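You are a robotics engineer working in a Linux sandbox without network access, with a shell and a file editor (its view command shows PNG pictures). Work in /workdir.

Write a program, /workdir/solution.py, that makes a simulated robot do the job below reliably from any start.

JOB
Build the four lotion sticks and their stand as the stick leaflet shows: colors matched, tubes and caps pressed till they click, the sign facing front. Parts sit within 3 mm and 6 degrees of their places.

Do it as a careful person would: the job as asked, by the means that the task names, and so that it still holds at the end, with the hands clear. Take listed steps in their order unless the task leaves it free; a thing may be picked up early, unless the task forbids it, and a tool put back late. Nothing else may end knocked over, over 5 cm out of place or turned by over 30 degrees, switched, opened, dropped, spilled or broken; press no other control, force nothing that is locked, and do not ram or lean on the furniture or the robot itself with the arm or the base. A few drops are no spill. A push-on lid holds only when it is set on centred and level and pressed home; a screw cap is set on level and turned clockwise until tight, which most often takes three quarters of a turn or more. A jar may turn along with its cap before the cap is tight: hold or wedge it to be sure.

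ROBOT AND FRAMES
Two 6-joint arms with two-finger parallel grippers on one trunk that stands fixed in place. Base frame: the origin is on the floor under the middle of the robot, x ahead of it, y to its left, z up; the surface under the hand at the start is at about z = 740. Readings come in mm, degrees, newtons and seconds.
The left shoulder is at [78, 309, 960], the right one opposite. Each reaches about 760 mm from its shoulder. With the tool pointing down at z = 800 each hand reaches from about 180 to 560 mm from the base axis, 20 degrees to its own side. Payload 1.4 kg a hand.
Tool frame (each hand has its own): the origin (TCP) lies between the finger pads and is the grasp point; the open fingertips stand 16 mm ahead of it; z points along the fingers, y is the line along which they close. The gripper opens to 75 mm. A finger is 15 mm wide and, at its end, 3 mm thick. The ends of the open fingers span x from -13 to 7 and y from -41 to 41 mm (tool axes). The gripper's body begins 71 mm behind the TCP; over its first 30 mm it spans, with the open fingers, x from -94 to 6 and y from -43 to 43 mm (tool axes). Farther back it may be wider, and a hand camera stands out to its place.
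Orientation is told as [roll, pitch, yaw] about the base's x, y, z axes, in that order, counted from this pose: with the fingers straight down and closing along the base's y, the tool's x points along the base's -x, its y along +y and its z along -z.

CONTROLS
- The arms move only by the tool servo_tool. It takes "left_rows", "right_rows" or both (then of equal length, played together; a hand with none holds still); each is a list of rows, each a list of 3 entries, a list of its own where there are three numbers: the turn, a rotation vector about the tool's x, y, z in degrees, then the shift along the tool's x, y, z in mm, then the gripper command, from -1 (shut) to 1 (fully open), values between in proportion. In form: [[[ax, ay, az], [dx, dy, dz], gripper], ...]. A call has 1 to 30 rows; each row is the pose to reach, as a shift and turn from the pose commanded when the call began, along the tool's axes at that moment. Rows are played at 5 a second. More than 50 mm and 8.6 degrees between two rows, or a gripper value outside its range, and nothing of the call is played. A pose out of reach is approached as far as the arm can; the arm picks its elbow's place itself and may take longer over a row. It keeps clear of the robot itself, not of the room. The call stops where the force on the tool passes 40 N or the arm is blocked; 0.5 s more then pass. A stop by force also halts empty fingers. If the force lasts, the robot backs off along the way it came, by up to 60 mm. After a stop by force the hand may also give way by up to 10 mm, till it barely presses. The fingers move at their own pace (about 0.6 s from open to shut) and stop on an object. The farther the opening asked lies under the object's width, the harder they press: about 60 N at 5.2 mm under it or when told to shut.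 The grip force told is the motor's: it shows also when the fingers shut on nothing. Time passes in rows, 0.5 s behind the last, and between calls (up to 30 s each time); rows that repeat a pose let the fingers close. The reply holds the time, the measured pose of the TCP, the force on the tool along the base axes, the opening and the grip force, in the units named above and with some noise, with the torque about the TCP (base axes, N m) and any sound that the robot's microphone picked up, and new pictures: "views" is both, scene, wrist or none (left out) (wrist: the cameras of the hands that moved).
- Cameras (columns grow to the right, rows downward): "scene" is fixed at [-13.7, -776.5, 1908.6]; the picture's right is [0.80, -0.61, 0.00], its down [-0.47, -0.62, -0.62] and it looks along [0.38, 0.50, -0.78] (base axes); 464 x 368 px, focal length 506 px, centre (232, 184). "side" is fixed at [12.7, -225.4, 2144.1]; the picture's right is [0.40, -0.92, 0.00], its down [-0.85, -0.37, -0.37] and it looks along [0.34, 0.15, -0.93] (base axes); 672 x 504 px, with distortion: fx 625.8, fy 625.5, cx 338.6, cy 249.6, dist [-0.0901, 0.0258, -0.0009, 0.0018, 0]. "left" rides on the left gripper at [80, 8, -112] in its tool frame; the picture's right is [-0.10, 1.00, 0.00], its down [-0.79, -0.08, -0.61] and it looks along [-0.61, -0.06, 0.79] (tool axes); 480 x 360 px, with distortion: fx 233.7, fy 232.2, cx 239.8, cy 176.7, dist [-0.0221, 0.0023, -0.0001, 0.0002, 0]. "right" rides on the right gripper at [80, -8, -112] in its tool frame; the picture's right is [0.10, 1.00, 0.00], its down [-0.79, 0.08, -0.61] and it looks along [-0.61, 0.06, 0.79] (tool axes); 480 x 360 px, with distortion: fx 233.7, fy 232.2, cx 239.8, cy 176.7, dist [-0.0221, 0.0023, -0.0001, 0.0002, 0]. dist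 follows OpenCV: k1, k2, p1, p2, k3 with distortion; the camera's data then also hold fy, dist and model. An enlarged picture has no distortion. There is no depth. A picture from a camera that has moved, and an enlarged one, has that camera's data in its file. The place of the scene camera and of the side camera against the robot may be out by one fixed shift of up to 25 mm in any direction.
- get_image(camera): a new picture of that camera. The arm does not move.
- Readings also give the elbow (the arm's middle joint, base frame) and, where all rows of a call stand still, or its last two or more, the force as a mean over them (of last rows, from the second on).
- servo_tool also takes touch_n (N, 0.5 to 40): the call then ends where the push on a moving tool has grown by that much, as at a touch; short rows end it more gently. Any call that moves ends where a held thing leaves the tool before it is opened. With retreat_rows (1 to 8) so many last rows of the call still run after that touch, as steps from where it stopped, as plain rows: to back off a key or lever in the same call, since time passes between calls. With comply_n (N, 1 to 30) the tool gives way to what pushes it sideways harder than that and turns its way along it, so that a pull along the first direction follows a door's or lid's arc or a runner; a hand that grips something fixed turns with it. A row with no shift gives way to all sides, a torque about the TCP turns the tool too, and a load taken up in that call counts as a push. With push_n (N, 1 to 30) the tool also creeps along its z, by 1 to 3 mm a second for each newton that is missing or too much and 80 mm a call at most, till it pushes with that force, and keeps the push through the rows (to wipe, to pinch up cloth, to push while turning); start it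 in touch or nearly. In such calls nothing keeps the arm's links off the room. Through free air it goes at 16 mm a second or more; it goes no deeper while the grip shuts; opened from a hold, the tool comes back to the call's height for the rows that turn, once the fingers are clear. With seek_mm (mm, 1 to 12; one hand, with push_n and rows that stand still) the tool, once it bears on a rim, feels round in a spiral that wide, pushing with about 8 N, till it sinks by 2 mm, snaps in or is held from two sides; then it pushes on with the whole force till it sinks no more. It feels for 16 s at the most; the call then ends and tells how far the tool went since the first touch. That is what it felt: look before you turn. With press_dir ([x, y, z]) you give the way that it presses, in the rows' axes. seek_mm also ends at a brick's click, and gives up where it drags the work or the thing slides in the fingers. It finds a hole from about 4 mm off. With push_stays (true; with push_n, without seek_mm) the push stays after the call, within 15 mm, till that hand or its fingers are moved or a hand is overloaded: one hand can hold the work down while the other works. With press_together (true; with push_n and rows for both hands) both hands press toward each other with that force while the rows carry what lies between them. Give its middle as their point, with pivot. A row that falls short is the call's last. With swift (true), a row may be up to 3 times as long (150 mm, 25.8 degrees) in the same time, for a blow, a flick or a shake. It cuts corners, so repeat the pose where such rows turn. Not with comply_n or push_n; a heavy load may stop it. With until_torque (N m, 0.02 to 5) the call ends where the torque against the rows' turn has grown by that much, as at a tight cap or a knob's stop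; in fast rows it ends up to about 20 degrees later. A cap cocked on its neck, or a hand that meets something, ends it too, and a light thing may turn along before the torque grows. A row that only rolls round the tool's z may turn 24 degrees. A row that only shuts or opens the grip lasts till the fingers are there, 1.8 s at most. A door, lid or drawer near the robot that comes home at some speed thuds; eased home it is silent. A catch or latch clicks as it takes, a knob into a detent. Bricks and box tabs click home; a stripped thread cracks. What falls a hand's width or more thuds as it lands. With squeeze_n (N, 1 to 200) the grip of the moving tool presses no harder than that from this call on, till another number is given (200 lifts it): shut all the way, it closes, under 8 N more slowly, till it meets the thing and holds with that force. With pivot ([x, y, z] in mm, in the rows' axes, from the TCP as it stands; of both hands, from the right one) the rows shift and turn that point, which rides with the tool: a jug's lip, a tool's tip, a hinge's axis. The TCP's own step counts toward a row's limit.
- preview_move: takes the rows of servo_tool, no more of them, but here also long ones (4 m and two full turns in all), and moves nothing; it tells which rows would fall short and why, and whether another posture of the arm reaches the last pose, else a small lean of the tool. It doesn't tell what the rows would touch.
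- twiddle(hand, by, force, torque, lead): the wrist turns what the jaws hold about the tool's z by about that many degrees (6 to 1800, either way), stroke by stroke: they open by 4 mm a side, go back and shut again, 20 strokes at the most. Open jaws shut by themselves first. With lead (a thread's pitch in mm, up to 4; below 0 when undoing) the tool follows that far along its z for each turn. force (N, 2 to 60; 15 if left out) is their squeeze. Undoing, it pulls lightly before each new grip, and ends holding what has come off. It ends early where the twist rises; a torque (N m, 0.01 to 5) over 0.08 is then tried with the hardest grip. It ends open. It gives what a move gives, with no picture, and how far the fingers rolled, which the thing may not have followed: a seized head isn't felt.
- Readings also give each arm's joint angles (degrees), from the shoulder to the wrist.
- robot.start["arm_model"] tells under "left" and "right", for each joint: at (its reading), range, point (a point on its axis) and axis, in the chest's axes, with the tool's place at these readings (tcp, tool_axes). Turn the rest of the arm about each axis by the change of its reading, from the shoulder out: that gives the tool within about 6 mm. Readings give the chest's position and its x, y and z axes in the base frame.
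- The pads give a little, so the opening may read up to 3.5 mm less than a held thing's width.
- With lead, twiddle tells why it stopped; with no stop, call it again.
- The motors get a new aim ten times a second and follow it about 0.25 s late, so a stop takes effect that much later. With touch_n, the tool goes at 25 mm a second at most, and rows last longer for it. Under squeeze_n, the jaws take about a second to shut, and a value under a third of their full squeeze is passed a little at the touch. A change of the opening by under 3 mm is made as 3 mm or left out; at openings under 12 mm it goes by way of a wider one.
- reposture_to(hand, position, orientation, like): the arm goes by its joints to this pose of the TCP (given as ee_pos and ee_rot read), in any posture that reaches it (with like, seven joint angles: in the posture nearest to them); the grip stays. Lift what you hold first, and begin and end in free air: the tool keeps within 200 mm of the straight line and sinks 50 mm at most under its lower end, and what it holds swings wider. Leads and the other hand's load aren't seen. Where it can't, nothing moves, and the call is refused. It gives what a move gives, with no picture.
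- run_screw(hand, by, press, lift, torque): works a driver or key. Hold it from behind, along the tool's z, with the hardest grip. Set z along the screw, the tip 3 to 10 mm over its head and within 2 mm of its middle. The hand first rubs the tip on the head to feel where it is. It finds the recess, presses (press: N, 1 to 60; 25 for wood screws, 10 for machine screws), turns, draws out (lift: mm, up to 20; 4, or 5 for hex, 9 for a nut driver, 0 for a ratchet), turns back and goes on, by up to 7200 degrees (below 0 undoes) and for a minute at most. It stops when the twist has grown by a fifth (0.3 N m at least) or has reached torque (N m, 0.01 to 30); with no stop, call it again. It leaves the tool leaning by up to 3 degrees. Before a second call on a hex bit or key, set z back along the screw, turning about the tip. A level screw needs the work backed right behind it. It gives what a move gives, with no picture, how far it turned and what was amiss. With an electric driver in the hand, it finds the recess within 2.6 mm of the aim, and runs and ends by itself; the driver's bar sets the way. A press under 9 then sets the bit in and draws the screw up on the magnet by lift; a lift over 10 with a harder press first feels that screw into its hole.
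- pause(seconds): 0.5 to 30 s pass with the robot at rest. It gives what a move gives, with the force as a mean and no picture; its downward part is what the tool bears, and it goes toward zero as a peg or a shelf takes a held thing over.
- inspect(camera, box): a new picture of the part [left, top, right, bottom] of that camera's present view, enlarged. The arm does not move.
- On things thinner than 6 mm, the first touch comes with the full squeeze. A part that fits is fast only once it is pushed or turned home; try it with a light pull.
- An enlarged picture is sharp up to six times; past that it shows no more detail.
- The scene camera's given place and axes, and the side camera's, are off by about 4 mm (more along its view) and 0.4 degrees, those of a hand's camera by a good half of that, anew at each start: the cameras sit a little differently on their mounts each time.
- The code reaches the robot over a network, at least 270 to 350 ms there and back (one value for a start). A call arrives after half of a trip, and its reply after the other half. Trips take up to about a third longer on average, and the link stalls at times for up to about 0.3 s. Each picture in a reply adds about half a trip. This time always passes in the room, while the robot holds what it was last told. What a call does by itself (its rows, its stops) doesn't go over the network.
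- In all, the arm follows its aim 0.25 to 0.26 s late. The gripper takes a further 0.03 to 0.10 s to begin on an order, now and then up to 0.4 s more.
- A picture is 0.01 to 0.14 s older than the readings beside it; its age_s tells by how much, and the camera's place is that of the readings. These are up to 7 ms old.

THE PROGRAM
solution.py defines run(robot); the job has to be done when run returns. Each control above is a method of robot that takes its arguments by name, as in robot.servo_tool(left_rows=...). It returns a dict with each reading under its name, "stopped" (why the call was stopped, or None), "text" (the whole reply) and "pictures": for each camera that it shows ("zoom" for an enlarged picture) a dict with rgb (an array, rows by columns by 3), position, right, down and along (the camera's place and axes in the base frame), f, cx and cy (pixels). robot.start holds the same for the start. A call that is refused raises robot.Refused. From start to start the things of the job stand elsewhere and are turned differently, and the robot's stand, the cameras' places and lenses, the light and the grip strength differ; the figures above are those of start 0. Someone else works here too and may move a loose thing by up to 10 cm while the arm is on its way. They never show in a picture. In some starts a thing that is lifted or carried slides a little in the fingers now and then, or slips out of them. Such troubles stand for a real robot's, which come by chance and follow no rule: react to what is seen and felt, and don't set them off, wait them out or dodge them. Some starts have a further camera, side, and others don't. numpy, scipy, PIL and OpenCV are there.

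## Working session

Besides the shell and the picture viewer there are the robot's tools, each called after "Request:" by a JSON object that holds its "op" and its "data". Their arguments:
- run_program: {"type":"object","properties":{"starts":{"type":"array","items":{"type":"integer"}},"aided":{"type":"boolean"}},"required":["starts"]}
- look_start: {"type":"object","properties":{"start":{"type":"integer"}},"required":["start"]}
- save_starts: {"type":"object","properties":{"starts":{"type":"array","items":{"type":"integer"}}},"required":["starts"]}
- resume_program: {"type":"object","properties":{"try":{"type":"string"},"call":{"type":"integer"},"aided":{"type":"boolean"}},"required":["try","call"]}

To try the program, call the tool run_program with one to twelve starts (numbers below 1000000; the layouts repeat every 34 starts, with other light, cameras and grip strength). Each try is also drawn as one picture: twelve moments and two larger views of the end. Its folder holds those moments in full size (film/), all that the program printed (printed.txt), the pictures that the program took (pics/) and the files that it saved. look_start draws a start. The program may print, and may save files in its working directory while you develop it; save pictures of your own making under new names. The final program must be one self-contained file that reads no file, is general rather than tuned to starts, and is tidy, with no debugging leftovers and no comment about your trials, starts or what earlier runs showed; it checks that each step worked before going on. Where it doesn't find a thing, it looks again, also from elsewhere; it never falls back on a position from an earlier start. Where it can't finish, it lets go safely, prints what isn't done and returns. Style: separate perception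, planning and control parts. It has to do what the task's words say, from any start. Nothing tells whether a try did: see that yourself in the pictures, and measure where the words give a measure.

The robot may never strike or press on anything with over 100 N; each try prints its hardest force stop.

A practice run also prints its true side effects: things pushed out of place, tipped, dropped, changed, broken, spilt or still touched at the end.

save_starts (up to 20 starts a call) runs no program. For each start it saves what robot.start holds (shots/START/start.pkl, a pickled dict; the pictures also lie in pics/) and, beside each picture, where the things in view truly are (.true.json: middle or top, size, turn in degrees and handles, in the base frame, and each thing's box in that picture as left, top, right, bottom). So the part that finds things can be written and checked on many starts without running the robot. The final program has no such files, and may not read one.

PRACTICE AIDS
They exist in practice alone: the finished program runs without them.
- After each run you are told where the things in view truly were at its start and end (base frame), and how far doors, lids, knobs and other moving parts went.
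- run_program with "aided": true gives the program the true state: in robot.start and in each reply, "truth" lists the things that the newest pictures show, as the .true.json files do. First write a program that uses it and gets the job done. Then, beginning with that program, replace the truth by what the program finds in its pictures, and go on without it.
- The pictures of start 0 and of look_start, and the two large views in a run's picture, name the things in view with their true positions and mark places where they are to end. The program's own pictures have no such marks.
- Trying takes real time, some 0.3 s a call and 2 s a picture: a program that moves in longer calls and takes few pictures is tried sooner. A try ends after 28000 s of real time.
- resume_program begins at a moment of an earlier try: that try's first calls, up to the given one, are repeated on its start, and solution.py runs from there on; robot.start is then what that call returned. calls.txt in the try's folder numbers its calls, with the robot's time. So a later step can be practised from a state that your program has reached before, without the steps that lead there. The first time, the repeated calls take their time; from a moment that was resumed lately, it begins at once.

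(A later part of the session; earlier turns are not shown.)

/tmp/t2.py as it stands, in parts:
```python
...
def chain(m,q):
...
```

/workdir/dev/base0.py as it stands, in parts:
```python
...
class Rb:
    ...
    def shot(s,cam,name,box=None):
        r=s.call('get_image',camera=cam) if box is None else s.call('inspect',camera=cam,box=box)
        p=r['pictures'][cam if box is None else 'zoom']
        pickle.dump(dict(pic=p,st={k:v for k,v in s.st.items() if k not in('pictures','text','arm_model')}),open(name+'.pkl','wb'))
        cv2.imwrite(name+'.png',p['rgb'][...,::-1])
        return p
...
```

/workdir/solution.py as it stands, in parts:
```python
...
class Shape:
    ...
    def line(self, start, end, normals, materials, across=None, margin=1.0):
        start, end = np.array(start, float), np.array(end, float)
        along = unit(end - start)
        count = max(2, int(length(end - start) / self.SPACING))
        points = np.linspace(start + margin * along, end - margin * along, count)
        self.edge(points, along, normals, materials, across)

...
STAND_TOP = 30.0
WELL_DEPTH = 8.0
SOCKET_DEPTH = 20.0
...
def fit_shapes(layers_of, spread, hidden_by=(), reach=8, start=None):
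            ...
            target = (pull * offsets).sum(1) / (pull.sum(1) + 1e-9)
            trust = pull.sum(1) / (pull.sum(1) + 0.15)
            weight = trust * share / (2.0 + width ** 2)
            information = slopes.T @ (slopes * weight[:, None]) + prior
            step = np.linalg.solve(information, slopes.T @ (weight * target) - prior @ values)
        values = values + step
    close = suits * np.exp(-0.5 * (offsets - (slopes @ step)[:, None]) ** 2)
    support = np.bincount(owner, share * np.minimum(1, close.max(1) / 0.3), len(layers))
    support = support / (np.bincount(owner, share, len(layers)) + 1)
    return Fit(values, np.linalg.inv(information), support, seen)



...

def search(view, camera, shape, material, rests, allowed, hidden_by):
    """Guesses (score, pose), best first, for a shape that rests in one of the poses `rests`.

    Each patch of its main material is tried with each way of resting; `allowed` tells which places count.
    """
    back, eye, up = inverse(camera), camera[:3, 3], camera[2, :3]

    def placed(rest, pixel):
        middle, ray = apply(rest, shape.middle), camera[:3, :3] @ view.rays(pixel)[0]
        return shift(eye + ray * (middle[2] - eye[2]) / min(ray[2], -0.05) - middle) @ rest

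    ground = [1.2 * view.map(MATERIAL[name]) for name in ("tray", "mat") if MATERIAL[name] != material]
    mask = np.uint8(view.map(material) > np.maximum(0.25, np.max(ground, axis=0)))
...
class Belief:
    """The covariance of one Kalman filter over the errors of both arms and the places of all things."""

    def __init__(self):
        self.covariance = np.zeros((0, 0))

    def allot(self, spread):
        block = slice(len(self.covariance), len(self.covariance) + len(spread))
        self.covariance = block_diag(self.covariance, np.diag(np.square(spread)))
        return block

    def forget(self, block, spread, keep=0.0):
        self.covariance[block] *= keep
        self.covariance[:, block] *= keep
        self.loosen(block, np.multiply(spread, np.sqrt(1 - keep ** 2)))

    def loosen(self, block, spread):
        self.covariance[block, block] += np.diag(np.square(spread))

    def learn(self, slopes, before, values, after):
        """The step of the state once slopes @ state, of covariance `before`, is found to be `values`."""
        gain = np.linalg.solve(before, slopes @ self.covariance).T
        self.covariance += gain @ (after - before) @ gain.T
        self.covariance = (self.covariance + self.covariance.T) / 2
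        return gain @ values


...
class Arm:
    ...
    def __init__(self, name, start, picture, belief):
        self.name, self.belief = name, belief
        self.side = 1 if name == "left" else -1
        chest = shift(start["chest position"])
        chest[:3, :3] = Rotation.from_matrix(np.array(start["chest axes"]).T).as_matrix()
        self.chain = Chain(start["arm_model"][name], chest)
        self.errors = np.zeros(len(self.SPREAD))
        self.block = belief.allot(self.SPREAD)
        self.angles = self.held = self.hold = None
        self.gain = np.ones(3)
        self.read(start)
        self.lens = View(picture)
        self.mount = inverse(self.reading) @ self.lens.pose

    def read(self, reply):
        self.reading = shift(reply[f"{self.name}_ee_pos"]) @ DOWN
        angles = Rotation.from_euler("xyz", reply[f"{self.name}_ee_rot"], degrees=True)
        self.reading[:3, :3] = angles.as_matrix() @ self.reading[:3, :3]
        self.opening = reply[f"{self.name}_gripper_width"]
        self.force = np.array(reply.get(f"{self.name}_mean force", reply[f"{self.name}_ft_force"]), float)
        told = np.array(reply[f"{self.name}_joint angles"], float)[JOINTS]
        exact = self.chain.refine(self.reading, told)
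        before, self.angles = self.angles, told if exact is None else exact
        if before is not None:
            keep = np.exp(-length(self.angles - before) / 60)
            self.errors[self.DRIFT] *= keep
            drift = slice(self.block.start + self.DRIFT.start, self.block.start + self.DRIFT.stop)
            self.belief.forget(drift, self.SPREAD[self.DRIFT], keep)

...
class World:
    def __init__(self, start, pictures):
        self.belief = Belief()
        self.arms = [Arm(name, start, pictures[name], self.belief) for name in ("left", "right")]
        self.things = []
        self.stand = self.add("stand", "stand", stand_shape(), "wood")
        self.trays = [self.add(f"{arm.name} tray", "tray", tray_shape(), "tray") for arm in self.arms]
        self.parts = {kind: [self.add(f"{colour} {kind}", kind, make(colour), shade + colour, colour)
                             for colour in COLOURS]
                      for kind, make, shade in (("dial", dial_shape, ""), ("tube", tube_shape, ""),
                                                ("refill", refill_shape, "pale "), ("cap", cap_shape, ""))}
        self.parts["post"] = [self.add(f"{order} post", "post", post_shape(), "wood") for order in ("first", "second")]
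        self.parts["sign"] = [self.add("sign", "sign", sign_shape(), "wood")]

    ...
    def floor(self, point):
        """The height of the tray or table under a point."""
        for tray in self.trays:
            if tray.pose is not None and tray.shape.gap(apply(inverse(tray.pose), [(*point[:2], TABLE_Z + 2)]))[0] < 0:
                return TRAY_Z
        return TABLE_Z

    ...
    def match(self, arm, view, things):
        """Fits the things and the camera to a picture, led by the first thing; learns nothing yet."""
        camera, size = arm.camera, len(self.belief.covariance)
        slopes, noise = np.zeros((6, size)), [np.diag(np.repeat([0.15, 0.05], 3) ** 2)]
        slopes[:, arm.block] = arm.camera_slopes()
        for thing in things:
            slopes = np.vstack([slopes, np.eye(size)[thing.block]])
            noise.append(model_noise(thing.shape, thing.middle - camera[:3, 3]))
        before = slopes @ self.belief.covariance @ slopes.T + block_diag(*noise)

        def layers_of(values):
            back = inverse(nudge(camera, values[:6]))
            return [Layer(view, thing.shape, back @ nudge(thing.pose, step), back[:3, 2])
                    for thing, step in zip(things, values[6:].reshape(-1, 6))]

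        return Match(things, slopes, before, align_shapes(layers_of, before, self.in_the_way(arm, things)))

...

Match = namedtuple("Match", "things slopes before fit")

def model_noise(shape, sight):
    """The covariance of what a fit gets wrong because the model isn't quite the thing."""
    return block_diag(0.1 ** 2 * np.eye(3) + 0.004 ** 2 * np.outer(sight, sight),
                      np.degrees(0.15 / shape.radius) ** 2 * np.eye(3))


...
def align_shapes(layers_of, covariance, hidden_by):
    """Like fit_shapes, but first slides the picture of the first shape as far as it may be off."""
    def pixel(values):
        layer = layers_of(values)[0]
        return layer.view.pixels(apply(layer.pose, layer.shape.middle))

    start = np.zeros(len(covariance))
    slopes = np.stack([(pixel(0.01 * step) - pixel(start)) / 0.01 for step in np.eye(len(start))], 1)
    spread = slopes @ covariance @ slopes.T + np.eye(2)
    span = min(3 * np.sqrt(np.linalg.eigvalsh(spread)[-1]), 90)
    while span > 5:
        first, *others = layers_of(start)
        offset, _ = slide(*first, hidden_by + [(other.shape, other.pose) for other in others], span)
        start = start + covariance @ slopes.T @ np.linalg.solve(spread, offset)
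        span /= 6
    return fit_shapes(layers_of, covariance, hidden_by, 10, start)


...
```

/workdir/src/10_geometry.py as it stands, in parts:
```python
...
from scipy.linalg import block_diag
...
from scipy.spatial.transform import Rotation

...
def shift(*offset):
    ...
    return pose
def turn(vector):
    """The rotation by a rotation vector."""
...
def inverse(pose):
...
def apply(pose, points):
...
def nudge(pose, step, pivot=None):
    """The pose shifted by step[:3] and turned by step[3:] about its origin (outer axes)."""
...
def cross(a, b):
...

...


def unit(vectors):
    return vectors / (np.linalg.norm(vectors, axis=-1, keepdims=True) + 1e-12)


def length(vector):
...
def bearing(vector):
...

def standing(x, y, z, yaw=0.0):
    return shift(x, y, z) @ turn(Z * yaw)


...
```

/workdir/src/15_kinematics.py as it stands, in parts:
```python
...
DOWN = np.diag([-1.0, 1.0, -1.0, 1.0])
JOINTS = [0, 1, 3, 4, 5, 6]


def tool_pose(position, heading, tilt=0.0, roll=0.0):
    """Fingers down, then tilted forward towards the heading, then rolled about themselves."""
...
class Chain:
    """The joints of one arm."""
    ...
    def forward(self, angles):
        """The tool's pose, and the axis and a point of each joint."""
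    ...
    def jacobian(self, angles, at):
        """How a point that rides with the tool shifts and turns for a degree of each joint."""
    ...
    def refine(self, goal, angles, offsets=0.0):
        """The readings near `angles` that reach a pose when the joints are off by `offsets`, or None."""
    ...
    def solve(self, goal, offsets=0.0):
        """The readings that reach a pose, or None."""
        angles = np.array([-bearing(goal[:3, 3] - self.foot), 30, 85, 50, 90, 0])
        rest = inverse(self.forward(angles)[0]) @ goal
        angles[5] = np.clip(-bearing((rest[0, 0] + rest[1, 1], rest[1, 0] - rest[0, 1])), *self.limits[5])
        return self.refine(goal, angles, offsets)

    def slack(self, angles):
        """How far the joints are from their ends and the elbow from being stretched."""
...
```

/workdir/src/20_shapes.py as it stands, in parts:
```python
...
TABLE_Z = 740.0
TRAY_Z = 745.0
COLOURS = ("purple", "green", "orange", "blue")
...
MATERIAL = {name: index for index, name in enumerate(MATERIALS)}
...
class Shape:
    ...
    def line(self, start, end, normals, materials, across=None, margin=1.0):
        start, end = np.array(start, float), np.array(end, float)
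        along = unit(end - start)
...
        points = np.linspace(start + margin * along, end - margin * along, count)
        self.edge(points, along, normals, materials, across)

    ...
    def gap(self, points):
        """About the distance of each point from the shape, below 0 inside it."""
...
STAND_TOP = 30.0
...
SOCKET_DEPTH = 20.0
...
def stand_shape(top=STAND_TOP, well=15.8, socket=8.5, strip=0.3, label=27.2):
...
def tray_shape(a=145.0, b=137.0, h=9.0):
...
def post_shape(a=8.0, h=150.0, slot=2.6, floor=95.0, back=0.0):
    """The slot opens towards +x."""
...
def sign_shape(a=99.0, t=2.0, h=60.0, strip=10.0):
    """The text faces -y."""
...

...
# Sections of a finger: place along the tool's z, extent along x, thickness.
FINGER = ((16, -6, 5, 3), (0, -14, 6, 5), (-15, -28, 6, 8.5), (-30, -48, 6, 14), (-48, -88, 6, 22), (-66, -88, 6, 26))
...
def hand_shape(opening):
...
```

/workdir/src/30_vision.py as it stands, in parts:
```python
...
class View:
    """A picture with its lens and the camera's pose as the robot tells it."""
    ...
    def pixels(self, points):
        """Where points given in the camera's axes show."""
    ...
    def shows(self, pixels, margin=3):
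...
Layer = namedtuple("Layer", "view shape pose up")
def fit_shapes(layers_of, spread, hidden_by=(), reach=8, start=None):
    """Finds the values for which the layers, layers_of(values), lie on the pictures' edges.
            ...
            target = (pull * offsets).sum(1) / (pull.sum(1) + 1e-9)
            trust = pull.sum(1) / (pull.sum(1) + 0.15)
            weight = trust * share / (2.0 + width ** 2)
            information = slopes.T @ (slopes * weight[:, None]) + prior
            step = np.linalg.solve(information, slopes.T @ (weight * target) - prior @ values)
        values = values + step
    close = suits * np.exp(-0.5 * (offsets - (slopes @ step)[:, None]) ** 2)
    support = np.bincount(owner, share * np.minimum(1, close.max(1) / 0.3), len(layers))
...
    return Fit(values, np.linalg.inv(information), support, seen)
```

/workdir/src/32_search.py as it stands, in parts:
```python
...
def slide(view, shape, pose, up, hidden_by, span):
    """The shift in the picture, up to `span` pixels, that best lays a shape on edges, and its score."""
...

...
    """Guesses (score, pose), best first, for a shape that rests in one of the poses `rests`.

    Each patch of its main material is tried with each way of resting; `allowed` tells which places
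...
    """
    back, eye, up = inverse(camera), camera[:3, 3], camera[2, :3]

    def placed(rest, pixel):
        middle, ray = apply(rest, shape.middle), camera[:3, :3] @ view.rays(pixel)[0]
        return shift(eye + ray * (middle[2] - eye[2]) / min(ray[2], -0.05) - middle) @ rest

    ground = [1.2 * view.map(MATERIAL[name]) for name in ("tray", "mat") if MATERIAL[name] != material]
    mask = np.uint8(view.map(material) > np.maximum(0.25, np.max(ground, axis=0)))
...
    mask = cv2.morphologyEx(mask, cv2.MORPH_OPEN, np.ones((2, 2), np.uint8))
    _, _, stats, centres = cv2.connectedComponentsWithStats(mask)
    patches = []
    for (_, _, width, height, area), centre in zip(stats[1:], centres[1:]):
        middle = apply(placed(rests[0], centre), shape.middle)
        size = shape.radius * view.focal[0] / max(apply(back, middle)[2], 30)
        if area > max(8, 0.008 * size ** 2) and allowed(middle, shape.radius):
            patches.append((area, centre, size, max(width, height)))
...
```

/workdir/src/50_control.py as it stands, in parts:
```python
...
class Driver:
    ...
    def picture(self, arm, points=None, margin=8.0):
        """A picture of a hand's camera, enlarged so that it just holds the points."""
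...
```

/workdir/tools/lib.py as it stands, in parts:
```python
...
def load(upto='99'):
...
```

View /tmp/m.png

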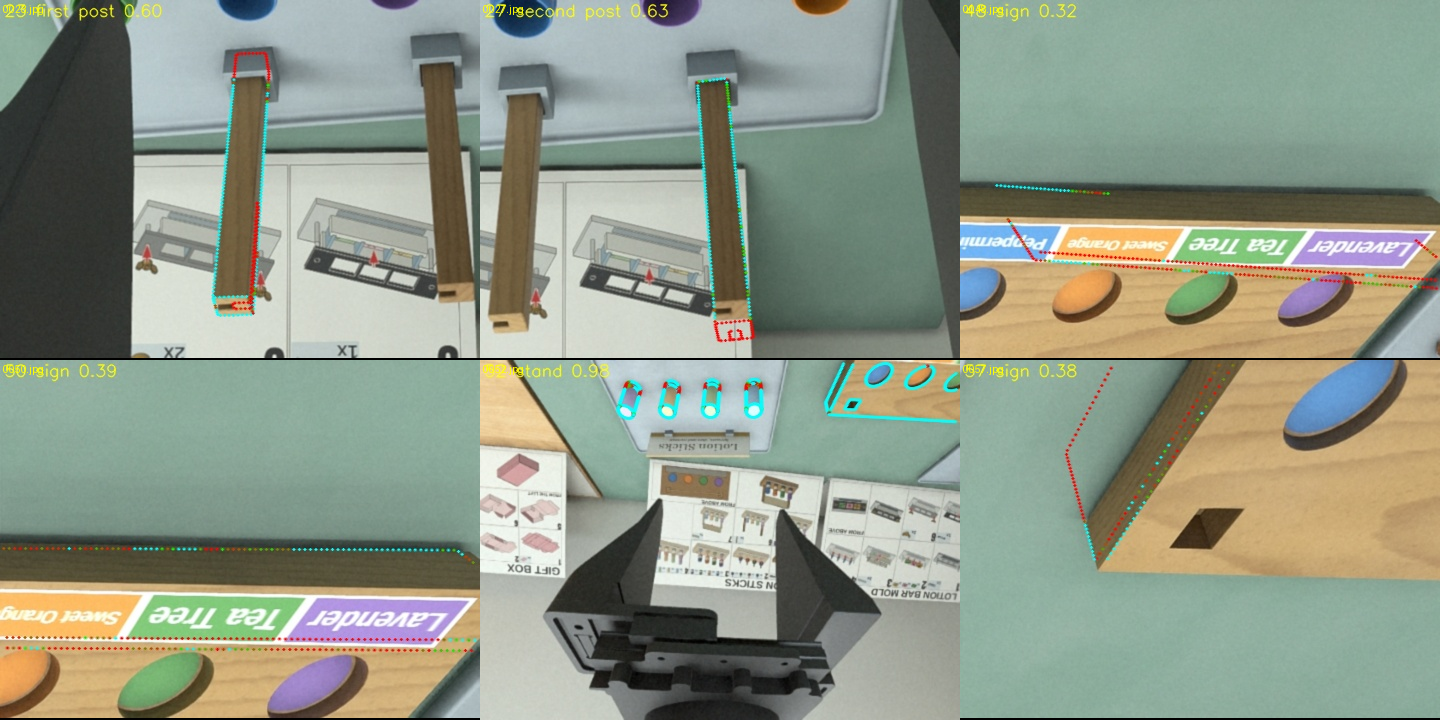

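```bash
cd /workdir && git init -q 2>/dev/null; printf 'runs\nshots\npics\nstart0\n__pycache__\n' > .gitignore; git add -A >/dev/null 2>&1; git -c user.name=a -c user.email=a@b commit -qm "before carriers" 2>/dev/null
python3 - <<'E'
p='src/10_geometry.py';s=open(p).read()
s=s.replace('''def unit(vectors):''','''def lever(offset):
    """How a body's step (shift, turn) shows at a point `offset` away from the centre of the turn."""
    slopes = np.eye(6)
    slopes[:3, 3:] = np.radians(cross(np.eye(3), offset)).T
    return slopes


def unit(vectors):''')
s=s.replace('''def standing(x, y, z, yaw=0.0):
    return shift(x, y, z) @ turn(Z * yaw)
''','''def standing(x, y, z, yaw=0.0):
    return shift(x, y, z) @ turn(Z * yaw)


def yaw_of(pose):
    return bearing(pose[:3, 0])
''')
s=s.replace("from scipy.spatial import ConvexHull\n","from scipy.sparse import coo_matrix\nfrom scipy.sparse.csgraph import dijkstra\nfrom scipy.spatial import ConvexHull, cKDTree\n")
open(p,'w').write(s.rstrip('\n')+'\n')

p='src/20_shapes.py';s=open(p).read()
s=s.replace('''        count = max(2, int(length(end - start) / self.SPACING))
''','''        count = max(2, int(length(end - start) / self.SPACING), min(int(1.5 * length(end - start)), 24))
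''')
s=s.replace("WELL_DEPTH = 8.0","WELL_DEPTH = 6.0")
open(p,'w').write(s)

p='src/30_vision.py';s=open(p).read()
s=s.replace("support = support / (np.bincount(owner, share, len(layers)) + 1)","support = support / (np.bincount(owner, share, len(layers)) + 6)")
open(p,'w').write(s)

p='src/32_search.py';s=open(p).read()
s=s.replace('''def search(view, camera, shape, material, rests, allowed, hidden_by):
    """Guesses (score, pose), best first, for a shape that rests in one of the poses `rests`.

    Each patch of its main material is tried with each way of resting; `allowed` tells which places count.
    """''','''def search(view, camera, shape, material, rests, allowed, hidden_by, taken):
    """Guesses (score, pose), best first, for a shape that rests in one of the poses `rests`.

    Each patch of its main material is tried with each way of resting; `allowed` tells which places
    count, and `taken` lists the points of other things of that material.
    """''')
s=s.replace('''    mask = cv2.morphologyEx(mask''','''    for points in (apply(back, points) for points in taken):
        if points[:, 2].min() > 20:
            outline = cv2.convexHull(np.int32(np.round(view.pixels(points))))
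            cv2.polylines(cv2.fillConvexPoly(mask, outline, 0), [outline], True, 0, 5)
    mask = cv2.morphologyEx(mask''')
open(p,'w').write(s)
E
cat > src/35_world.py <<'E'


# ======================================================================================
# Perception 3: where the things are, and where the hands truly are
# ======================================================================================

# Spreads of a pose (x, y, z and the turns about them) for a thing that has just been ...
SPOTTED = (25, 25, 0.2, 0.2, 0.2, 8)
SHIFTED = (4, 4, 0.1, 0.1, 0.1, 2)
TOUCHED = (0.6, 0.6, 0.05, 0.05, 0.05, 0.3)
SEATED = (0.7, 0.7, 1.5, 1.2, 1.2, 2)
GRIPPED = (2, 0.15, 2, 0.4, 3, 0.4)
CARRIED = (1, 0.03, 1, 0.1, 1.5, 0.1)
SLID = (4, 0.1, 6, 0.3, 10, 0.3)


class Belief:
    """The covariance of one Kalman filter over the errors of both arms and the places of all things."""

    def __init__(self):
        self.covariance = np.zeros((0, 0))

    def allot(self, spread):
        block = slice(len(self.covariance), len(self.covariance) + len(spread))
        self.covariance = block_diag(self.covariance, np.diag(np.square(spread)))
        return block

    def forget(self, block, keep=0.0):
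        self.covariance[block] *= keep
        self.covariance[:, block] *= keep

    def loosen(self, block, root):
        self.covariance[block, block] += root @ root.T

    def widen(self, block, slopes):
        """Slopes by a block of the state as slopes by the whole state."""
        whole = np.zeros((len(slopes), len(self.covariance)))
        whole[:, block] = slopes
        return whole

    def learn(self, slopes, before, values, after):
        """The step of the state once slopes @ state, of covariance `before`, is found to be `values`."""
        gain = np.linalg.solve(before, slopes @ self.covariance).T
        self.covariance += gain @ (after - before) @ gain.T
        self.covariance = (self.covariance + self.covariance.T) / 2
        return gain @ values


class Thing:
    """`place` is a thing's pose on its carrier, which is an arm, the stand, or None for the table."""

    def __init__(self, name, kind, shape, material, belief, colour=None):
        self.name, self.kind, self.shape, self.colour = name, kind, shape, colour
        self.material, self.belief = MATERIAL[material], belief
        self.block = belief.allot(SPOTTED)
        self.carrier = self.place = None
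        self.built = False

    @property
    def pose(self):
        return self.carrier.pose @ self.place if self.carrier else self.place

    @property
    def middle(self):
        return apply(self.pose, self.shape.middle)

    @property
    def skin(self):
        return apply(self.pose, self.shape.skin)

    def put(self, pose, spread, carrier=None):
        self.carrier, self.place = carrier, inverse(carrier.pose) @ pose if carrier else pose
        self.belief.forget(self.block)
        self.loosen(spread)

    def lose(self):
        self.carrier = self.place = None
        self.built = False

    def loosen(self, spread):
        """Allows for a further move; a held thing turns about the pads, any other about its foot."""
        arm = self.place[:3, 3] - PAD if isinstance(self.carrier, Arm) else np.zeros(3)
        self.belief.loosen(self.block, lever(arm) * spread)

    def slopes(self):
        """How the thing shifts and turns with the filter's state."""
        if not self.carrier:
            return self.belief.widen(self.block, np.eye(6))
        frame = self.carrier.pose
        return (self.belief.widen(self.block, block_diag(frame[:3, :3], frame[:3, :3]))
                + lever(self.pose[:3, 3] - frame[:3, 3]) @ self.carrier.slopes())


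class Arm:
    """An arm's readings, their errors, and from both the tool's true `pose`.

    The errors are those of the joints, of the arm's foot, a drift that changes as the arm moves,
    and the camera's seat.
    """

    BENT, FOOT, DRIFT, SEAT = slice(0, 6), slice(6, 9), slice(9, 15), slice(15, 21)
    SPREAD = np.repeat([1.5, 2.5, 12, 1.0, 0.25, 1.8, 0.2], 3)

    def __init__(self, name, start, picture, belief):
        self.name, self.belief = name, belief
        self.side = 1 if name == "left" else -1
        chest = shift(start["chest position"])
        chest[:3, :3] = Rotation.from_matrix(np.array(start["chest axes"]).T).as_matrix()
        self.chain = Chain(start["arm_model"][name], chest)
        self.errors = np.zeros(len(self.SPREAD))
        self.block = belief.allot(self.SPREAD)
        self.angles = self.held = None
        self.gain = np.ones(3)
        self.read(start)
        self.lens = View(picture)
        self.mount = inverse(self.reading) @ self.lens.pose

    def read(self, reply):
        self.reading = shift(reply[f"{self.name}_ee_pos"]) @ DOWN
        angles = Rotation.from_euler("xyz", reply[f"{self.name}_ee_rot"], degrees=True)
        self.reading[:3, :3] = angles.as_matrix() @ self.reading[:3, :3]
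        self.opening = reply[f"{self.name}_gripper_width"]
        told = np.array(reply[f"{self.name}_joint angles"], float)[JOINTS]
        exact = self.chain.refine(self.reading, told)
        before, self.angles = self.angles, told if exact is None else exact
        if before is not None:
            keep = np.exp(-length(self.angles - before) / 60)
            self.errors[self.DRIFT] *= keep
            drift = slice(self.block.start + self.DRIFT.start, self.block.start + self.DRIFT.stop)
            self.belief.forget(drift, keep)
            self.belief.loosen(drift, np.diag(self.SPREAD[self.DRIFT]) * np.sqrt(1 - keep ** 2))
        self.pose = self.pose_at(self.angles)

    def correct(self, step):
        self.errors += step
        self.pose = self.pose_at(self.angles)

    def pose_at(self, angles):
        bent = self.chain.forward(angles + self.errors[self.BENT])[0]
        return nudge(shift(self.errors[self.FOOT]) @ bent, self.errors[self.DRIFT])

    def angles_for(self, pose, near=None):
        goal = shift(-self.errors[self.FOOT]) @ nudge(pose, -self.errors[self.DRIFT])
        if near is None:
            return self.chain.solve(goal, self.errors[self.BENT])
        return self.chain.refine(goal, near, self.errors[self.BENT])

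    @property
    def camera(self):
        return self.pose @ nudge(self.mount, self.errors[self.SEAT])

    def slopes(self):
        """How the tool shifts and turns with the filter's state."""
        joints = self.chain.jacobian(self.angles + self.errors[self.BENT], self.pose[:3, 3] - self.errors[self.FOOT])
        return self.belief.widen(self.block, np.hstack([joints, np.eye(6)[:, :3], np.eye(6), np.zeros((6, 6))]))

    def camera_slopes(self):
        seat = np.hstack([np.zeros((6, self.SEAT.start)), block_diag(self.pose[:3, :3], self.pose[:3, :3])])
        return lever(self.camera[:3, 3] - self.pose[:3, 3]) @ self.slopes() + self.belief.widen(self.block, seat)

    @property
    def hand(self):
        return hand_shape(round(self.opening)), self.pose


class World:
    def __init__(self, start, pictures):
        self.belief = Belief()
        self.arms = [Arm(name, start, pictures[name], self.belief) for name in ("left", "right")]
        self.things = []
        self.stand = self.add("stand", "stand", stand_shape(), "wood")
        self.trays = [self.add(f"{arm.name} tray", "tray", tray_shape(), "tray") for arm in self.arms]
        self.parts = {kind: [self.add(f"{colour} {kind}", kind, make(colour), shade + colour, colour)
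                             for colour in COLOURS]
                      for kind, make, shade in (("dial", dial_shape, ""), ("tube", tube_shape, ""),
                                                ("refill", refill_shape, "pale "), ("cap", cap_shape, ""))}
        self.parts["post"] = [self.add(f"{order} post", "post", post_shape(), "wood") for order in ("first", "second")]
        self.parts["sign"] = [self.add("sign", "sign", sign_shape(), "wood")]

    def add(self, name, kind, shape, material, colour=None):
        self.things.append(Thing(name, kind, shape, material, self.belief, colour))
        return self.things[-1]

    def known(self):
        return [thing for thing in self.things if thing.place is not None]

    def other(self, arm):
        return self.arms[arm is self.arms[0]]

    def floor(self, point):
        """The height of the tray or table under a point."""
        for tray in self.trays:
            if tray.place is not None and tray.shape.gap(apply(inverse(tray.pose), [(*point[:2], TABLE_Z + 2)]))[0] < 0:
                return TRAY_Z
        return TABLE_Z

    def in_the_way(self, camera, but=()):
        """Everything that can hide things from a camera, in that camera's axes."""
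        bodies = [arm.hand for arm in self.arms]
        bodies += [(thing.shape, thing.pose) for thing in self.known() if thing not in but and thing.kind != "tray"]
        return [(shape, inverse(camera) @ pose) for shape, pose in bodies]

    def neighbours(self, arm, view, target, most=7):
        """The stand and the parts nearest to a thing, as far as a picture shows them."""
        back = inverse(arm.camera)
        things = [thing for thing in self.known() if thing is not target and thing.kind != "tray"
                  and 30 < apply(back, thing.middle)[2] < 500
                  and view.shows(view.pixels(apply(back, thing.skin))).mean() > (0.05 if thing is self.stand else 0.3)]
        return sorted(things, key=lambda thing: (thing is not self.stand, length(thing.middle - target.middle)))[:most]

    def match(self, arm, view, things):
        """Fits the things and the camera to a picture, led by the first thing; learns nothing yet."""
        camera, poses = arm.camera, [thing.pose for thing in things]
        slopes = np.vstack([arm.camera_slopes()] + [thing.slopes() for thing in things])
        noise = [model_noise(thing.shape, thing.middle - camera[:3, 3]) for thing in things]
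        before = slopes @ self.belief.covariance @ slopes.T + block_diag(CAMERA_NOISE, *noise)

        def layers_of(values):
            back = inverse(nudge(camera, values[:6]))
            return [Layer(view, thing.shape, back @ nudge(pose, step), back[:3, 2])
                    for thing, pose, step in zip(things, poses, values[6:].reshape(-1, 6))]

        return Match(things, slopes, before, align_shapes(layers_of, before, self.in_the_way(camera, things)))

    def accept(self, match):
        step = self.belief.learn(match.slopes, match.before, match.fit.values, match.fit.covariance)
        for arm in self.arms:
            arm.correct(step[arm.block])
        for thing in self.known():
            thing.place = nudge(thing.place, step[thing.block])

    def measure(self, arm, view, target):
        """Refines a thing, its neighbours and the arm's errors from a picture.

        Returns the things that were seen, or none if that thing isn't there.
        """
        match = self.match(arm, view, [target] + self.neighbours(arm, view, target))
        good = [thing for thing, support in zip(match.things, match.fit.support) if thing is target or support > FITS]
        if len(good) < len(match.things):
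            match = self.match(arm, view, good)
        if match.fit.support[0] <= FITS:
            return []
        self.accept(match)
        return good


Match = namedtuple("Match", "things slopes before fit")
FITS = 0.5
CAMERA_NOISE = np.diag(np.repeat([0.1, 0.04], 3) ** 2)


def model_noise(shape, sight):
    """The covariance of what a fit gets wrong because the model isn't quite the thing."""
    noise = block_diag(0.1 ** 2 * np.eye(3) + 0.003 ** 2 * np.outer(sight, sight),
                       np.degrees(0.15 / shape.radius) ** 2 * np.eye(3))
    return noise


def align_shapes(layers_of, covariance, hidden_by):
    """Like fit_shapes, but first slides the picture of the first shape as far as it may be off."""
    def pixel(values):
        layer = layers_of(values)[0]
        return layer.view.pixels(apply(layer.pose, layer.shape.middle))

    start = np.zeros(len(covariance))
    centre = pixel(start)
    slopes = np.zeros((2, len(start)))
    slopes[:, :12] = np.stack([(pixel(0.01 * step) - centre) / 0.01 for step in np.eye(len(start))[:12]], 1)
    spread = slopes @ covariance @ slopes.T + np.eye(2)
    span = min(3 * np.sqrt(np.linalg.eigvalsh(spread)[-1]), 90)
    while span > 5:
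        first, *others = layers_of(start)
        offset, _ = slide(*first, hidden_by + [(other.shape, other.pose) for other in others], span)
        start = start + covariance @ slopes.T @ np.linalg.solve(spread, offset)
        span /= 6
    return fit_shapes(layers_of, covariance, hidden_by, 10, start)
E
python3 - <<'E'
p='/workdir/src/35_world.py';s=open(p).read()
s=s.replace('''    noise = block_diag(0.1 ** 2 * np.eye(3) + 0.003 ** 2 * np.outer(sight, sight),
                       np.degrees(0.15 / shape.radius) ** 2 * np.eye(3))
    return noise
''','''    return block_diag(0.1 ** 2 * np.eye(3) + 0.003 ** 2 * np.outer(sight, sight),
                      np.degrees(0.15 / shape.radius) ** 2 * np.eye(3))
''')
open(p,'w').write(s)
p='/workdir/src/20_shapes.py';s=open(p).read()
s=s.replace('''# Sections of a finger''','''# The middle of the pads in the tool's axes.
PAD = np.array([-2.0, 0.0, 6.0])
# Sections of a finger''')
open(p,'w').write(s)
E
python3 - <<'E'
import pickle
s=pickle.load(open('/workdir/shots/0/start.pkl','rb'));print(s['arm_model']['left'])
E
```

```text
{'at': [-27.79, 5.51, 0.0, 102.45, 72.14, 90.39, -27.47], 'range': [[-148.0, 173.0], [-88.0, 118.0], [0.0, 0.0], [2.0, 175.0], [-88.0, 88.0], [2.0, 178.0], [-118.0, 118.0]], 'point': [[60.0, 300.0, -40.9], [77.7, 309.3, 0.0], [77.7, 309.3, 0.0], [100.1, 321.1, 262.8], [322.7, 438.4, 244.3], [357.5, 456.8, 170.2], [322.4, 438.6, 135.0]], 'axis': [[0.0, 0.0, -1.0], [-0.4662, 0.8847, 0.0], [0.0, 0.0, 0.0], [-0.4662, 0.8847, 0.0], [-0.4662, 0.8847, 0.0], [0.8847, 0.4662, -0.0017], [0.0047, -0.0052, 1.0]], 'slides': [False, False, False, False, False, False, False], 'tcp': [277.8, 439.0, 4.2], 'tool_axes': [[-1.0, -0.0056, 0.0046], [-0.0056, 1.0, 0.0052], [-0.0047, 0.0052, -1.0]]}
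```

```bash
cd /workdir && cat > /tmp/a.py <<'E'
import sys;sys.path.insert(0,'tools')
from lib import *
import numpy as np
g=load('35');globals().update(g);np.set_printoptions(precision=0,suppress=True,linewidth=200)
s=pickle.load(open('/workdir/shots/0/start.pkl','rb'));w=World(s,s['pictures']);L,R=w.arms
def sl(a,T):
    q=a.angles_for(T);return -9 if q is None else round(a.chain.slack(q))
print('sign pick: x,y,heading, slack for (tilt,lean)')
for x,y,yaw in((585,-400,0),(620,-400,0),(660,-420,10),(660,-380,-10),(645,-403,8)):
  for h in(90,-90):
    print(x,y,yaw,h,{t:[sl(R,shift(x,y,795)@turn(Z*yaw)@turn(-Y*b)@tool_pose((0,0,0),h,t)@shift(-PAD)) for b in(0,10,15,20,25,30)] for t in(-15,0,15,30)})
print('sign place')
for x,y in((335,0),(335,-40),(300,0),(300,-40),(270,-30)):
    print(x,y,{t:[sl(R,tool_pose((x,y,z),90,t)@shift(-PAD)) for z in(895,950,975)] for t in(-15,0,10,20,30)})
print('post pick')
for x,y in((600,215),(640,260),(675,215),(675,330)):
    print(x,y,{t:[sl(L,tool_pose((x,y,z),0,t)@shift(-PAD)) for z in(855,870,900)] for t in(20,30,35,40,45,50)})
print('post place')
for x in(335,300):
 for y in(-130,-100,70,100):
  for a,h in((L,0),(L,-90),(R,0),(R,90)):
    print(x,y,a.name,h,{t:[sl(a,tool_pose((x,y,z),h,t)@shift(-PAD)) for z in(875,920)] for t in(0,15,30,40,50)})
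E
python3 /tmp/a.py
```

```text
sign pick: x,y,heading, slack for (tilt,lean)
585 -400 0 90 {-15: [8, 23, 26, 26, 26, 26], 0: [-9, 21, 21, 21, 21, 21], 15: [-9, 16, 16, 15, 15, 16], 30: [-9, 8, 8, 8, 7, 7]}
585 -400 0 -90 {-15: [-9, -9, -9, -9, -9, -9], 0: [-9, -9, -9, -9, -9, -9], 15: [-9, -9, -9, -9, -9, -9], 30: [-9, -9, -9, -9, -9, -9]}
620 -400 0 90 {-15: [-9, 11, -9, 24, 26, 26], 0: [-9, 9, 18, 22, 22, 22], 15: [-9, -9, 14, 16, 16, 16], 30: [-9, -9, 0, 9, 9, 9]}
620 -400 0 -90 {-15: [-9, -9, -9, -9, -9, -9], 0: [-9, -9, -9, -9, -9, -9], 15: [-9, -9, -9, -9, -9, -9], 30: [-9, -9, -9, -9, -9, -9]}
660 -420 10 90 {-15: [-9, -9, 9, -9, 14, 14], 0: [-9, -9, -9, 10, 10, 10], 15: [-9, -9, -9, -9, 4, -9], 30: [-9, -9, -9, -9, -9, -9]}
660 -420 10 -90 {-15: [-9, -9, -9, -9, -9, -9], 0: [-9, -9, -9, -9, -9, -9], 15: [-9, -9, -9, -9, -9, -9], 30: [-9, -9, -9, -9, -9, -9]}
660 -380 -10 90 {-15: [-9, -9, -9, -9, 10, -9], 0: [-9, -9, -9, 7, 17, 23], 15: [-9, -9, -9, 11, 19, 24], 30: [-9, -9, -9, 8, 17, 23]}
660 -380 -10 -90 {-15: [-9, -9, -9, -9, -9, -9], 0: [-9, -9, -9, -9, -9, -9], 15: [-9, -9, -9, -9, -9, -9], 30: [-9, -9, -9, -9, -9, -9]}
645 -403 8 90 {-15: [-9, -7, 14, 18, 18, 18], 0: [-9, -9, 9, 13, 13, 14], 15: [-9, -9, -9, 7, 7, 8], 30: [-9, -9, -9, -9, -9, -9]}
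645 -403 8 -90 {-15: [-9, -9, -9, -9, -9, 4], 0: [-9, -9, -9, -9, -9, -9], 15: [-9, -9, -9, -9, -9, -9], 30: [-9, -9, -9, -9, -9, -9]}
sign place
335 0 {-15: [-9, -9, -9], 0: [17, 4, -9], 10: [-9, -9, -9], 20: [-9, -9, -9], 30: [-9, -9, -9]}
335 -40 {-15: [6, -9, -9], 0: [21, 9, 3], 10: [-9, -9, -9], 20: [-9, -9, -9], 30: [-9, -9, -9]}
300 0 {-15: [2, -9, -9], 0: [20, 8, 2], 10: [-9, -9, -9], 20: [-9, -9, -9], 30: [-9, -9, -9]}
300 -40 {-15: [9, -9, -9], 0: [24, 12, 6], 10: [-9, -9, -9], 20: [-9, -9, -9], 30: [-9, -9, -9]}
270 -30 {-15: [9, -9, -9], 0: [25, 13, 7], 10: [-9, -9, -9], 20: [-9, -9, -9], 30: [-9, -9, -9]}
post pick
600 215 {20: [11, 9, -9], 30: [25, 24, 21], 35: [30, 29, 27], 40: [34, 33, 31], 45: [38, 37, 35], 50: [41, 40, 39]}
640 260 {20: [-9, -9, -9], 30: [15, 14, 9], 35: [22, 21, 18], 40: [27, 26, 24], 45: [32, 31, 29], 50: [35, 35, 33]}
675 215 {20: [-9, -9, -9], 30: [-9, -9, -9], 35: [7, 4, -9], 40: [17, 15, 12], 45: [23, 22, 20], 50: [27, 27, 25]}
675 330 {20: [-9, -9, -9], 30: [-9, -9, -9], 35: [11, 8, -9], 40: [19, 18, 14], 45: [24, 23, 21], 50: [29, 28, 26]}
post place
335 -130 left 0 {0: [-9, -9], 15: [10, -9], 30: [22, 16], 40: [27, 23], 50: [31, 28]}
335 -130 left -90 {0: [-9, -9], 15: [13, 2], 30: [28, 24], 40: [36, 32], 50: [42, 39]}
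335 -130 right 0 {0: [31, 21], 15: [47, 36], 30: [46, 52], 40: [37, 44], 50: [29, 35]}
335 -130 right 90 {0: [-9, -9], 15: [-9, -9], 30: [-9, -9], 40: [-9, -9], 50: [-9, -9]}
335 -100 left 0 {0: [-9, -9], 15: [19, 11], 30: [28, 24], 40: [33, 29], 50: [37, 34]}
335 -100 left -90 {0: [-9, -9], 15: [21, 15], 30: [33, 29], 40: [39, 36], 50: [45, 42]}
335 -100 right 0 {0: [29, 20], 15: [45, 35], 30: [51, 49], 40: [42, 49], 50: [34, 40]}
335 -100 right 90 {0: [-9, -9], 15: [-9, -9], 30: [-9, -9], 40: [-9, -9], 50: [-9, -9]}
335 70 left 0 {0: [28, 18], 15: [43, 33], 30: [50, 47], 40: [48, 51], 50: [40, 46]}
335 70 left -90 {0: [28, 19], 15: [41, 31], 30: [49, 43], 40: [52, 49], 50: [44, 44]}
335 70 right 0 {0: [10, -9], 15: [25, 18], 30: [33, 29], 40: [37, 34], 50: [41, 38]}
335 70 right 90 {0: [7, -9], 15: [-9, -9], 30: [-9, -9], 40: [-9, -9], 50: [-9, -9]}
335 100 left 0 {0: [29, 20], 15: [45, 35], 30: [51, 50], 40: [42, 49], 50: [34, 40]}
335 100 left -90 {0: [30, 21], 15: [41, 31], 30: [50, 41], 40: [51, 48], 50: [42, 42]}
335 100 right 0 {0: [-9, -9], 15: [19, 11], 30: [28, 24], 40: [32, 29], 50: [37, 34]}
335 100 right 90 {0: [-9, -9], 15: [-9, -9], 30: [-9, -9], 40: [-9, -9], 50: [-9, -9]}
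300 -130 left 0 {0: [-9, -9], 15: [16, 6], 30: [25, 20], 40: [29, 25], 50: [32, 29]}
300 -130 left -90 {0: [-9, -9], 15: [19, 13], 30: [32, 29], 40: [39, 36], 50: [45, 42]}
300 -130 right 0 {0: [33, 23], 15: [47, 36], 30: [41, 48], 40: [33, 40], 50: [25, 32]}
300 -130 right 90 {0: [-9, -9], 15: [-9, -9], 30: [-9, -9], 40: [-9, -9], 50: [-9, -9]}
300 -100 left 0 {0: [9, -9], 15: [24, 15], 30: [31, 27], 40: [34, 31], 50: [38, 35]}
300 -100 left -90 {0: [3, -9], 15: [26, 21], 30: [37, 33], 40: [43, 40], 50: [48, 46]}
300 -100 right 0 {0: [32, 22], 15: [46, 35], 30: [46, 48], 40: [38, 45], 50: [31, 38]}
300 -100 right 90 {0: [32, 23], 15: [-9, -9], 30: [-9, -9], 40: [-9, -9], 50: [-9, -9]}
300 70 left 0 {0: [30, 21], 15: [44, 34], 30: [51, 47], 40: [44, 51], 50: [37, 43]}
300 70 left -90 {0: [31, 21], 15: [43, 33], 30: [52, 45], 40: [45, 52], 50: [39, 45]}
300 70 right 0 {0: [16, 5], 15: [29, 20], 30: [36, 32], 40: [39, 36], 50: [42, 39]}
300 70 right 90 {0: [13, 2], 15: [-9, -9], 30: [-9, -9], 40: [-9, -9], 50: [-9, -9]}
300 100 left 0 {0: [32, 22], 15: [46, 35], 30: [46, 48], 40: [38, 45], 50: [31, 38]}
300 100 left -90 {0: [32, 23], 15: [43, 33], 30: [49, 43], 40: [43, 50], 50: [37, 43]}
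300 100 right 0 {0: [9, -9], 15: [24, 15], 30: [31, 27], 40: [34, 31], 50: [38, 35]}
300 100 right 90 {0: [3, -9], 15: [26, 21], 30: [-9, -9], 40: [-9, -9], 50: [-9, -9]}
```

```bash
cd /workdir && python3 - <<'E'
p='src/15_kinematics.py';s=open(p).read()
a=s.index("        angles = np.array([-bearing(goal");b=s.index("        return self.refine(goal, angles, offsets)")
s=s[:a]+'''        angles = np.array([self.axes[0, 2] * bearing(apply(goal, WRIST) - self.foot), 30, 85, 50, 90, 0])
        pose, axes, _ = self.forward(angles)
        rest = inverse(pose) @ goal
        roll = bearing((rest[0, 0] + rest[1, 1], rest[1, 0] - rest[0, 1]))
        angles[5] = np.clip(roll * axes[5] @ pose[:3, 2], *self.limits[5])
'''+s[b:]
s=s.replace("JOINTS = [0, 1, 3, 4, 5, 6]\n","JOINTS = [0, 1, 3, 4, 5, 6]\nWRIST = np.array([0.0, 0.0, -166.0])\n")
open(p,'w').write(s)
E
cat >> /tmp/a.py <<'E'
rng=np.random.default_rng(0)
for a in(L,R):
    bad=n=0;t=time.time()
    while n<300:
        q=rng.uniform([-70,0,25,-70,40,-112],[70,80,140,84,140,112]);T=a.pose_at(q)
        if T[2,3]<745 or T[2,2]>-.2 or length(T[:2,3]-a.chain.foot[:2])<150: continue
        n+=1;bad+=a.angles_for(T) is None
    print(bad,n,(time.time()-t)/n*1000,'ms')
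E
python3 /tmp/a.py | grep -v "left\| -90 {"
```

```text
sign pick: x,y,heading, slack for (tilt,lean)
585 -400 0 90 {-15: [8, 23, 26, 26, 26, 26], 0: [2, 21, 21, 21, 21, 21], 15: [-9, 16, 16, 15, 15, 16], 30: [-9, 8, 8, 8, 7, 7]}
620 -400 0 90 {-15: [-9, 11, 18, 24, 26, 26], 0: [-9, 9, 18, 22, 22, 22], 15: [-9, -9, 14, 16, 16, 16], 30: [-9, -9, 0, 9, 9, 9]}
660 -420 10 90 {-15: [-9, -9, 9, 14, 14, 14], 0: [-9, -9, -9, 10, 10, 10], 15: [-9, -9, -9, -9, 4, 4], 30: [-9, -9, -9, -9, -9, -9]}
660 -380 -10 90 {-15: [-9, -9, -9, -9, 10, 17], 0: [-9, -9, -9, 7, 17, 23], 15: [-9, -9, -9, 11, 19, 24], 30: [-9, -9, -9, 8, 17, 23]}
645 -403 8 90 {-15: [-9, 3, 14, 18, 18, 18], 0: [-9, -9, 9, 13, 13, 14], 15: [-9, -9, -9, 7, 7, 8], 30: [-9, -9, -9, -9, -9, -9]}
sign place
335 0 {-15: [-9, -9, -9], 0: [17, 4, -9], 10: [28, 16, 10], 20: [37, 28, 22], 30: [42, 37, 33]}
335 -40 {-15: [6, -9, -9], 0: [21, 9, 3], 10: [31, 19, 13], 20: [41, 28, 23], 30: [45, 38, 32]}
300 0 {-15: [2, -9, -9], 0: [20, 8, 2], 10: [32, 20, 14], 20: [41, 31, 25], 30: [46, 41, 36]}
300 -40 {-15: [9, -9, -9], 0: [24, 12, 6], 10: [34, 22, 16], 20: [43, 31, 25], 30: [49, 40, 35]}
270 -30 {-15: [9, -9, -9], 0: [25, 13, 7], 10: [35, 23, 17], 20: [45, 33, 27], 30: [51, 42, 37]}
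post pick
600 215 {20: [11, 9, -9], 30: [25, 24, 21], 35: [30, 29, 27], 40: [34, 33, 31], 45: [38, 37, 35], 50: [41, 40, 39]}
640 260 {20: [-9, -9, -9], 30: [15, 14, 9], 35: [22, 21, 18], 40: [27, 26, 24], 45: [32, 31, 29], 50: [35, 35, 33]}
675 215 {20: [-9, -9, -9], 30: [-9, -9, -9], 35: [7, 4, -9], 40: [17, 15, 12], 45: [23, 22, 20], 50: [27, 27, 25]}
675 330 {20: [-9, -9, -9], 30: [-9, -9, -9], 35: [11, 8, -9], 40: [19, 18, 14], 45: [24, 23, 21], 50: [29, 28, 26]}
post place
335 -130 right 0 {0: [31, 21], 15: [47, 36], 30: [46, 52], 40: [37, 44], 50: [29, 35]}
335 -130 right 90 {0: [32, 22], 15: [41, 31], 30: [49, 39], 40: [50, 43], 50: [40, 40]}
335 -100 right 0 {0: [29, 20], 15: [45, 35], 30: [51, 49], 40: [42, 49], 50: [34, 40]}
335 -100 right 90 {0: [30, 21], 15: [41, 31], 30: [50, 41], 40: [51, 48], 50: [42, 42]}
335 70 right 0 {0: [10, -9], 15: [25, 18], 30: [33, 29], 40: [37, 34], 50: [41, 38]}
335 70 right 90 {0: [7, -9], 15: [26, 22], 30: [37, 33], 40: [42, 39], 50: [47, 45]}
335 100 right 0 {0: [-9, -9], 15: [19, 11], 30: [28, 24], 40: [32, 29], 50: [37, 34]}
335 100 right 90 {0: [-9, -9], 15: [21, 15], 30: [33, 29], 40: [39, 36], 50: [45, 42]}
300 -130 right 0 {0: [33, 23], 15: [47, 36], 30: [41, 48], 40: [33, 40], 50: [25, 32]}
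300 -130 right 90 {0: [34, 24], 15: [43, 33], 30: [46, 40], 40: [42, 45], 50: [37, 40]}
300 -100 right 0 {0: [32, 22], 15: [46, 35], 30: [46, 48], 40: [38, 45], 50: [31, 38]}
300 -100 right 90 {0: [32, 23], 15: [43, 33], 30: [49, 43], 40: [43, 50], 50: [37, 43]}
300 70 right 0 {0: [16, 5], 15: [29, 20], 30: [36, 32], 40: [39, 36], 50: [42, 39]}
300 70 right 90 {0: [13, 2], 15: [31, 26], 30: [40, 37], 40: [46, 43], 50: [51, 48]}
300 100 right 0 {0: [9, -9], 15: [24, 15], 30: [31, 27], 40: [34, 31], 50: [38, 35]}
300 100 right 90 {0: [3, -9], 15: [26, 21], 30: [37, 33], 40: [43, 40], 50: [48, 46]}
0 300 1.342953046162923 ms
0 300 1.58462921778361 ms
```

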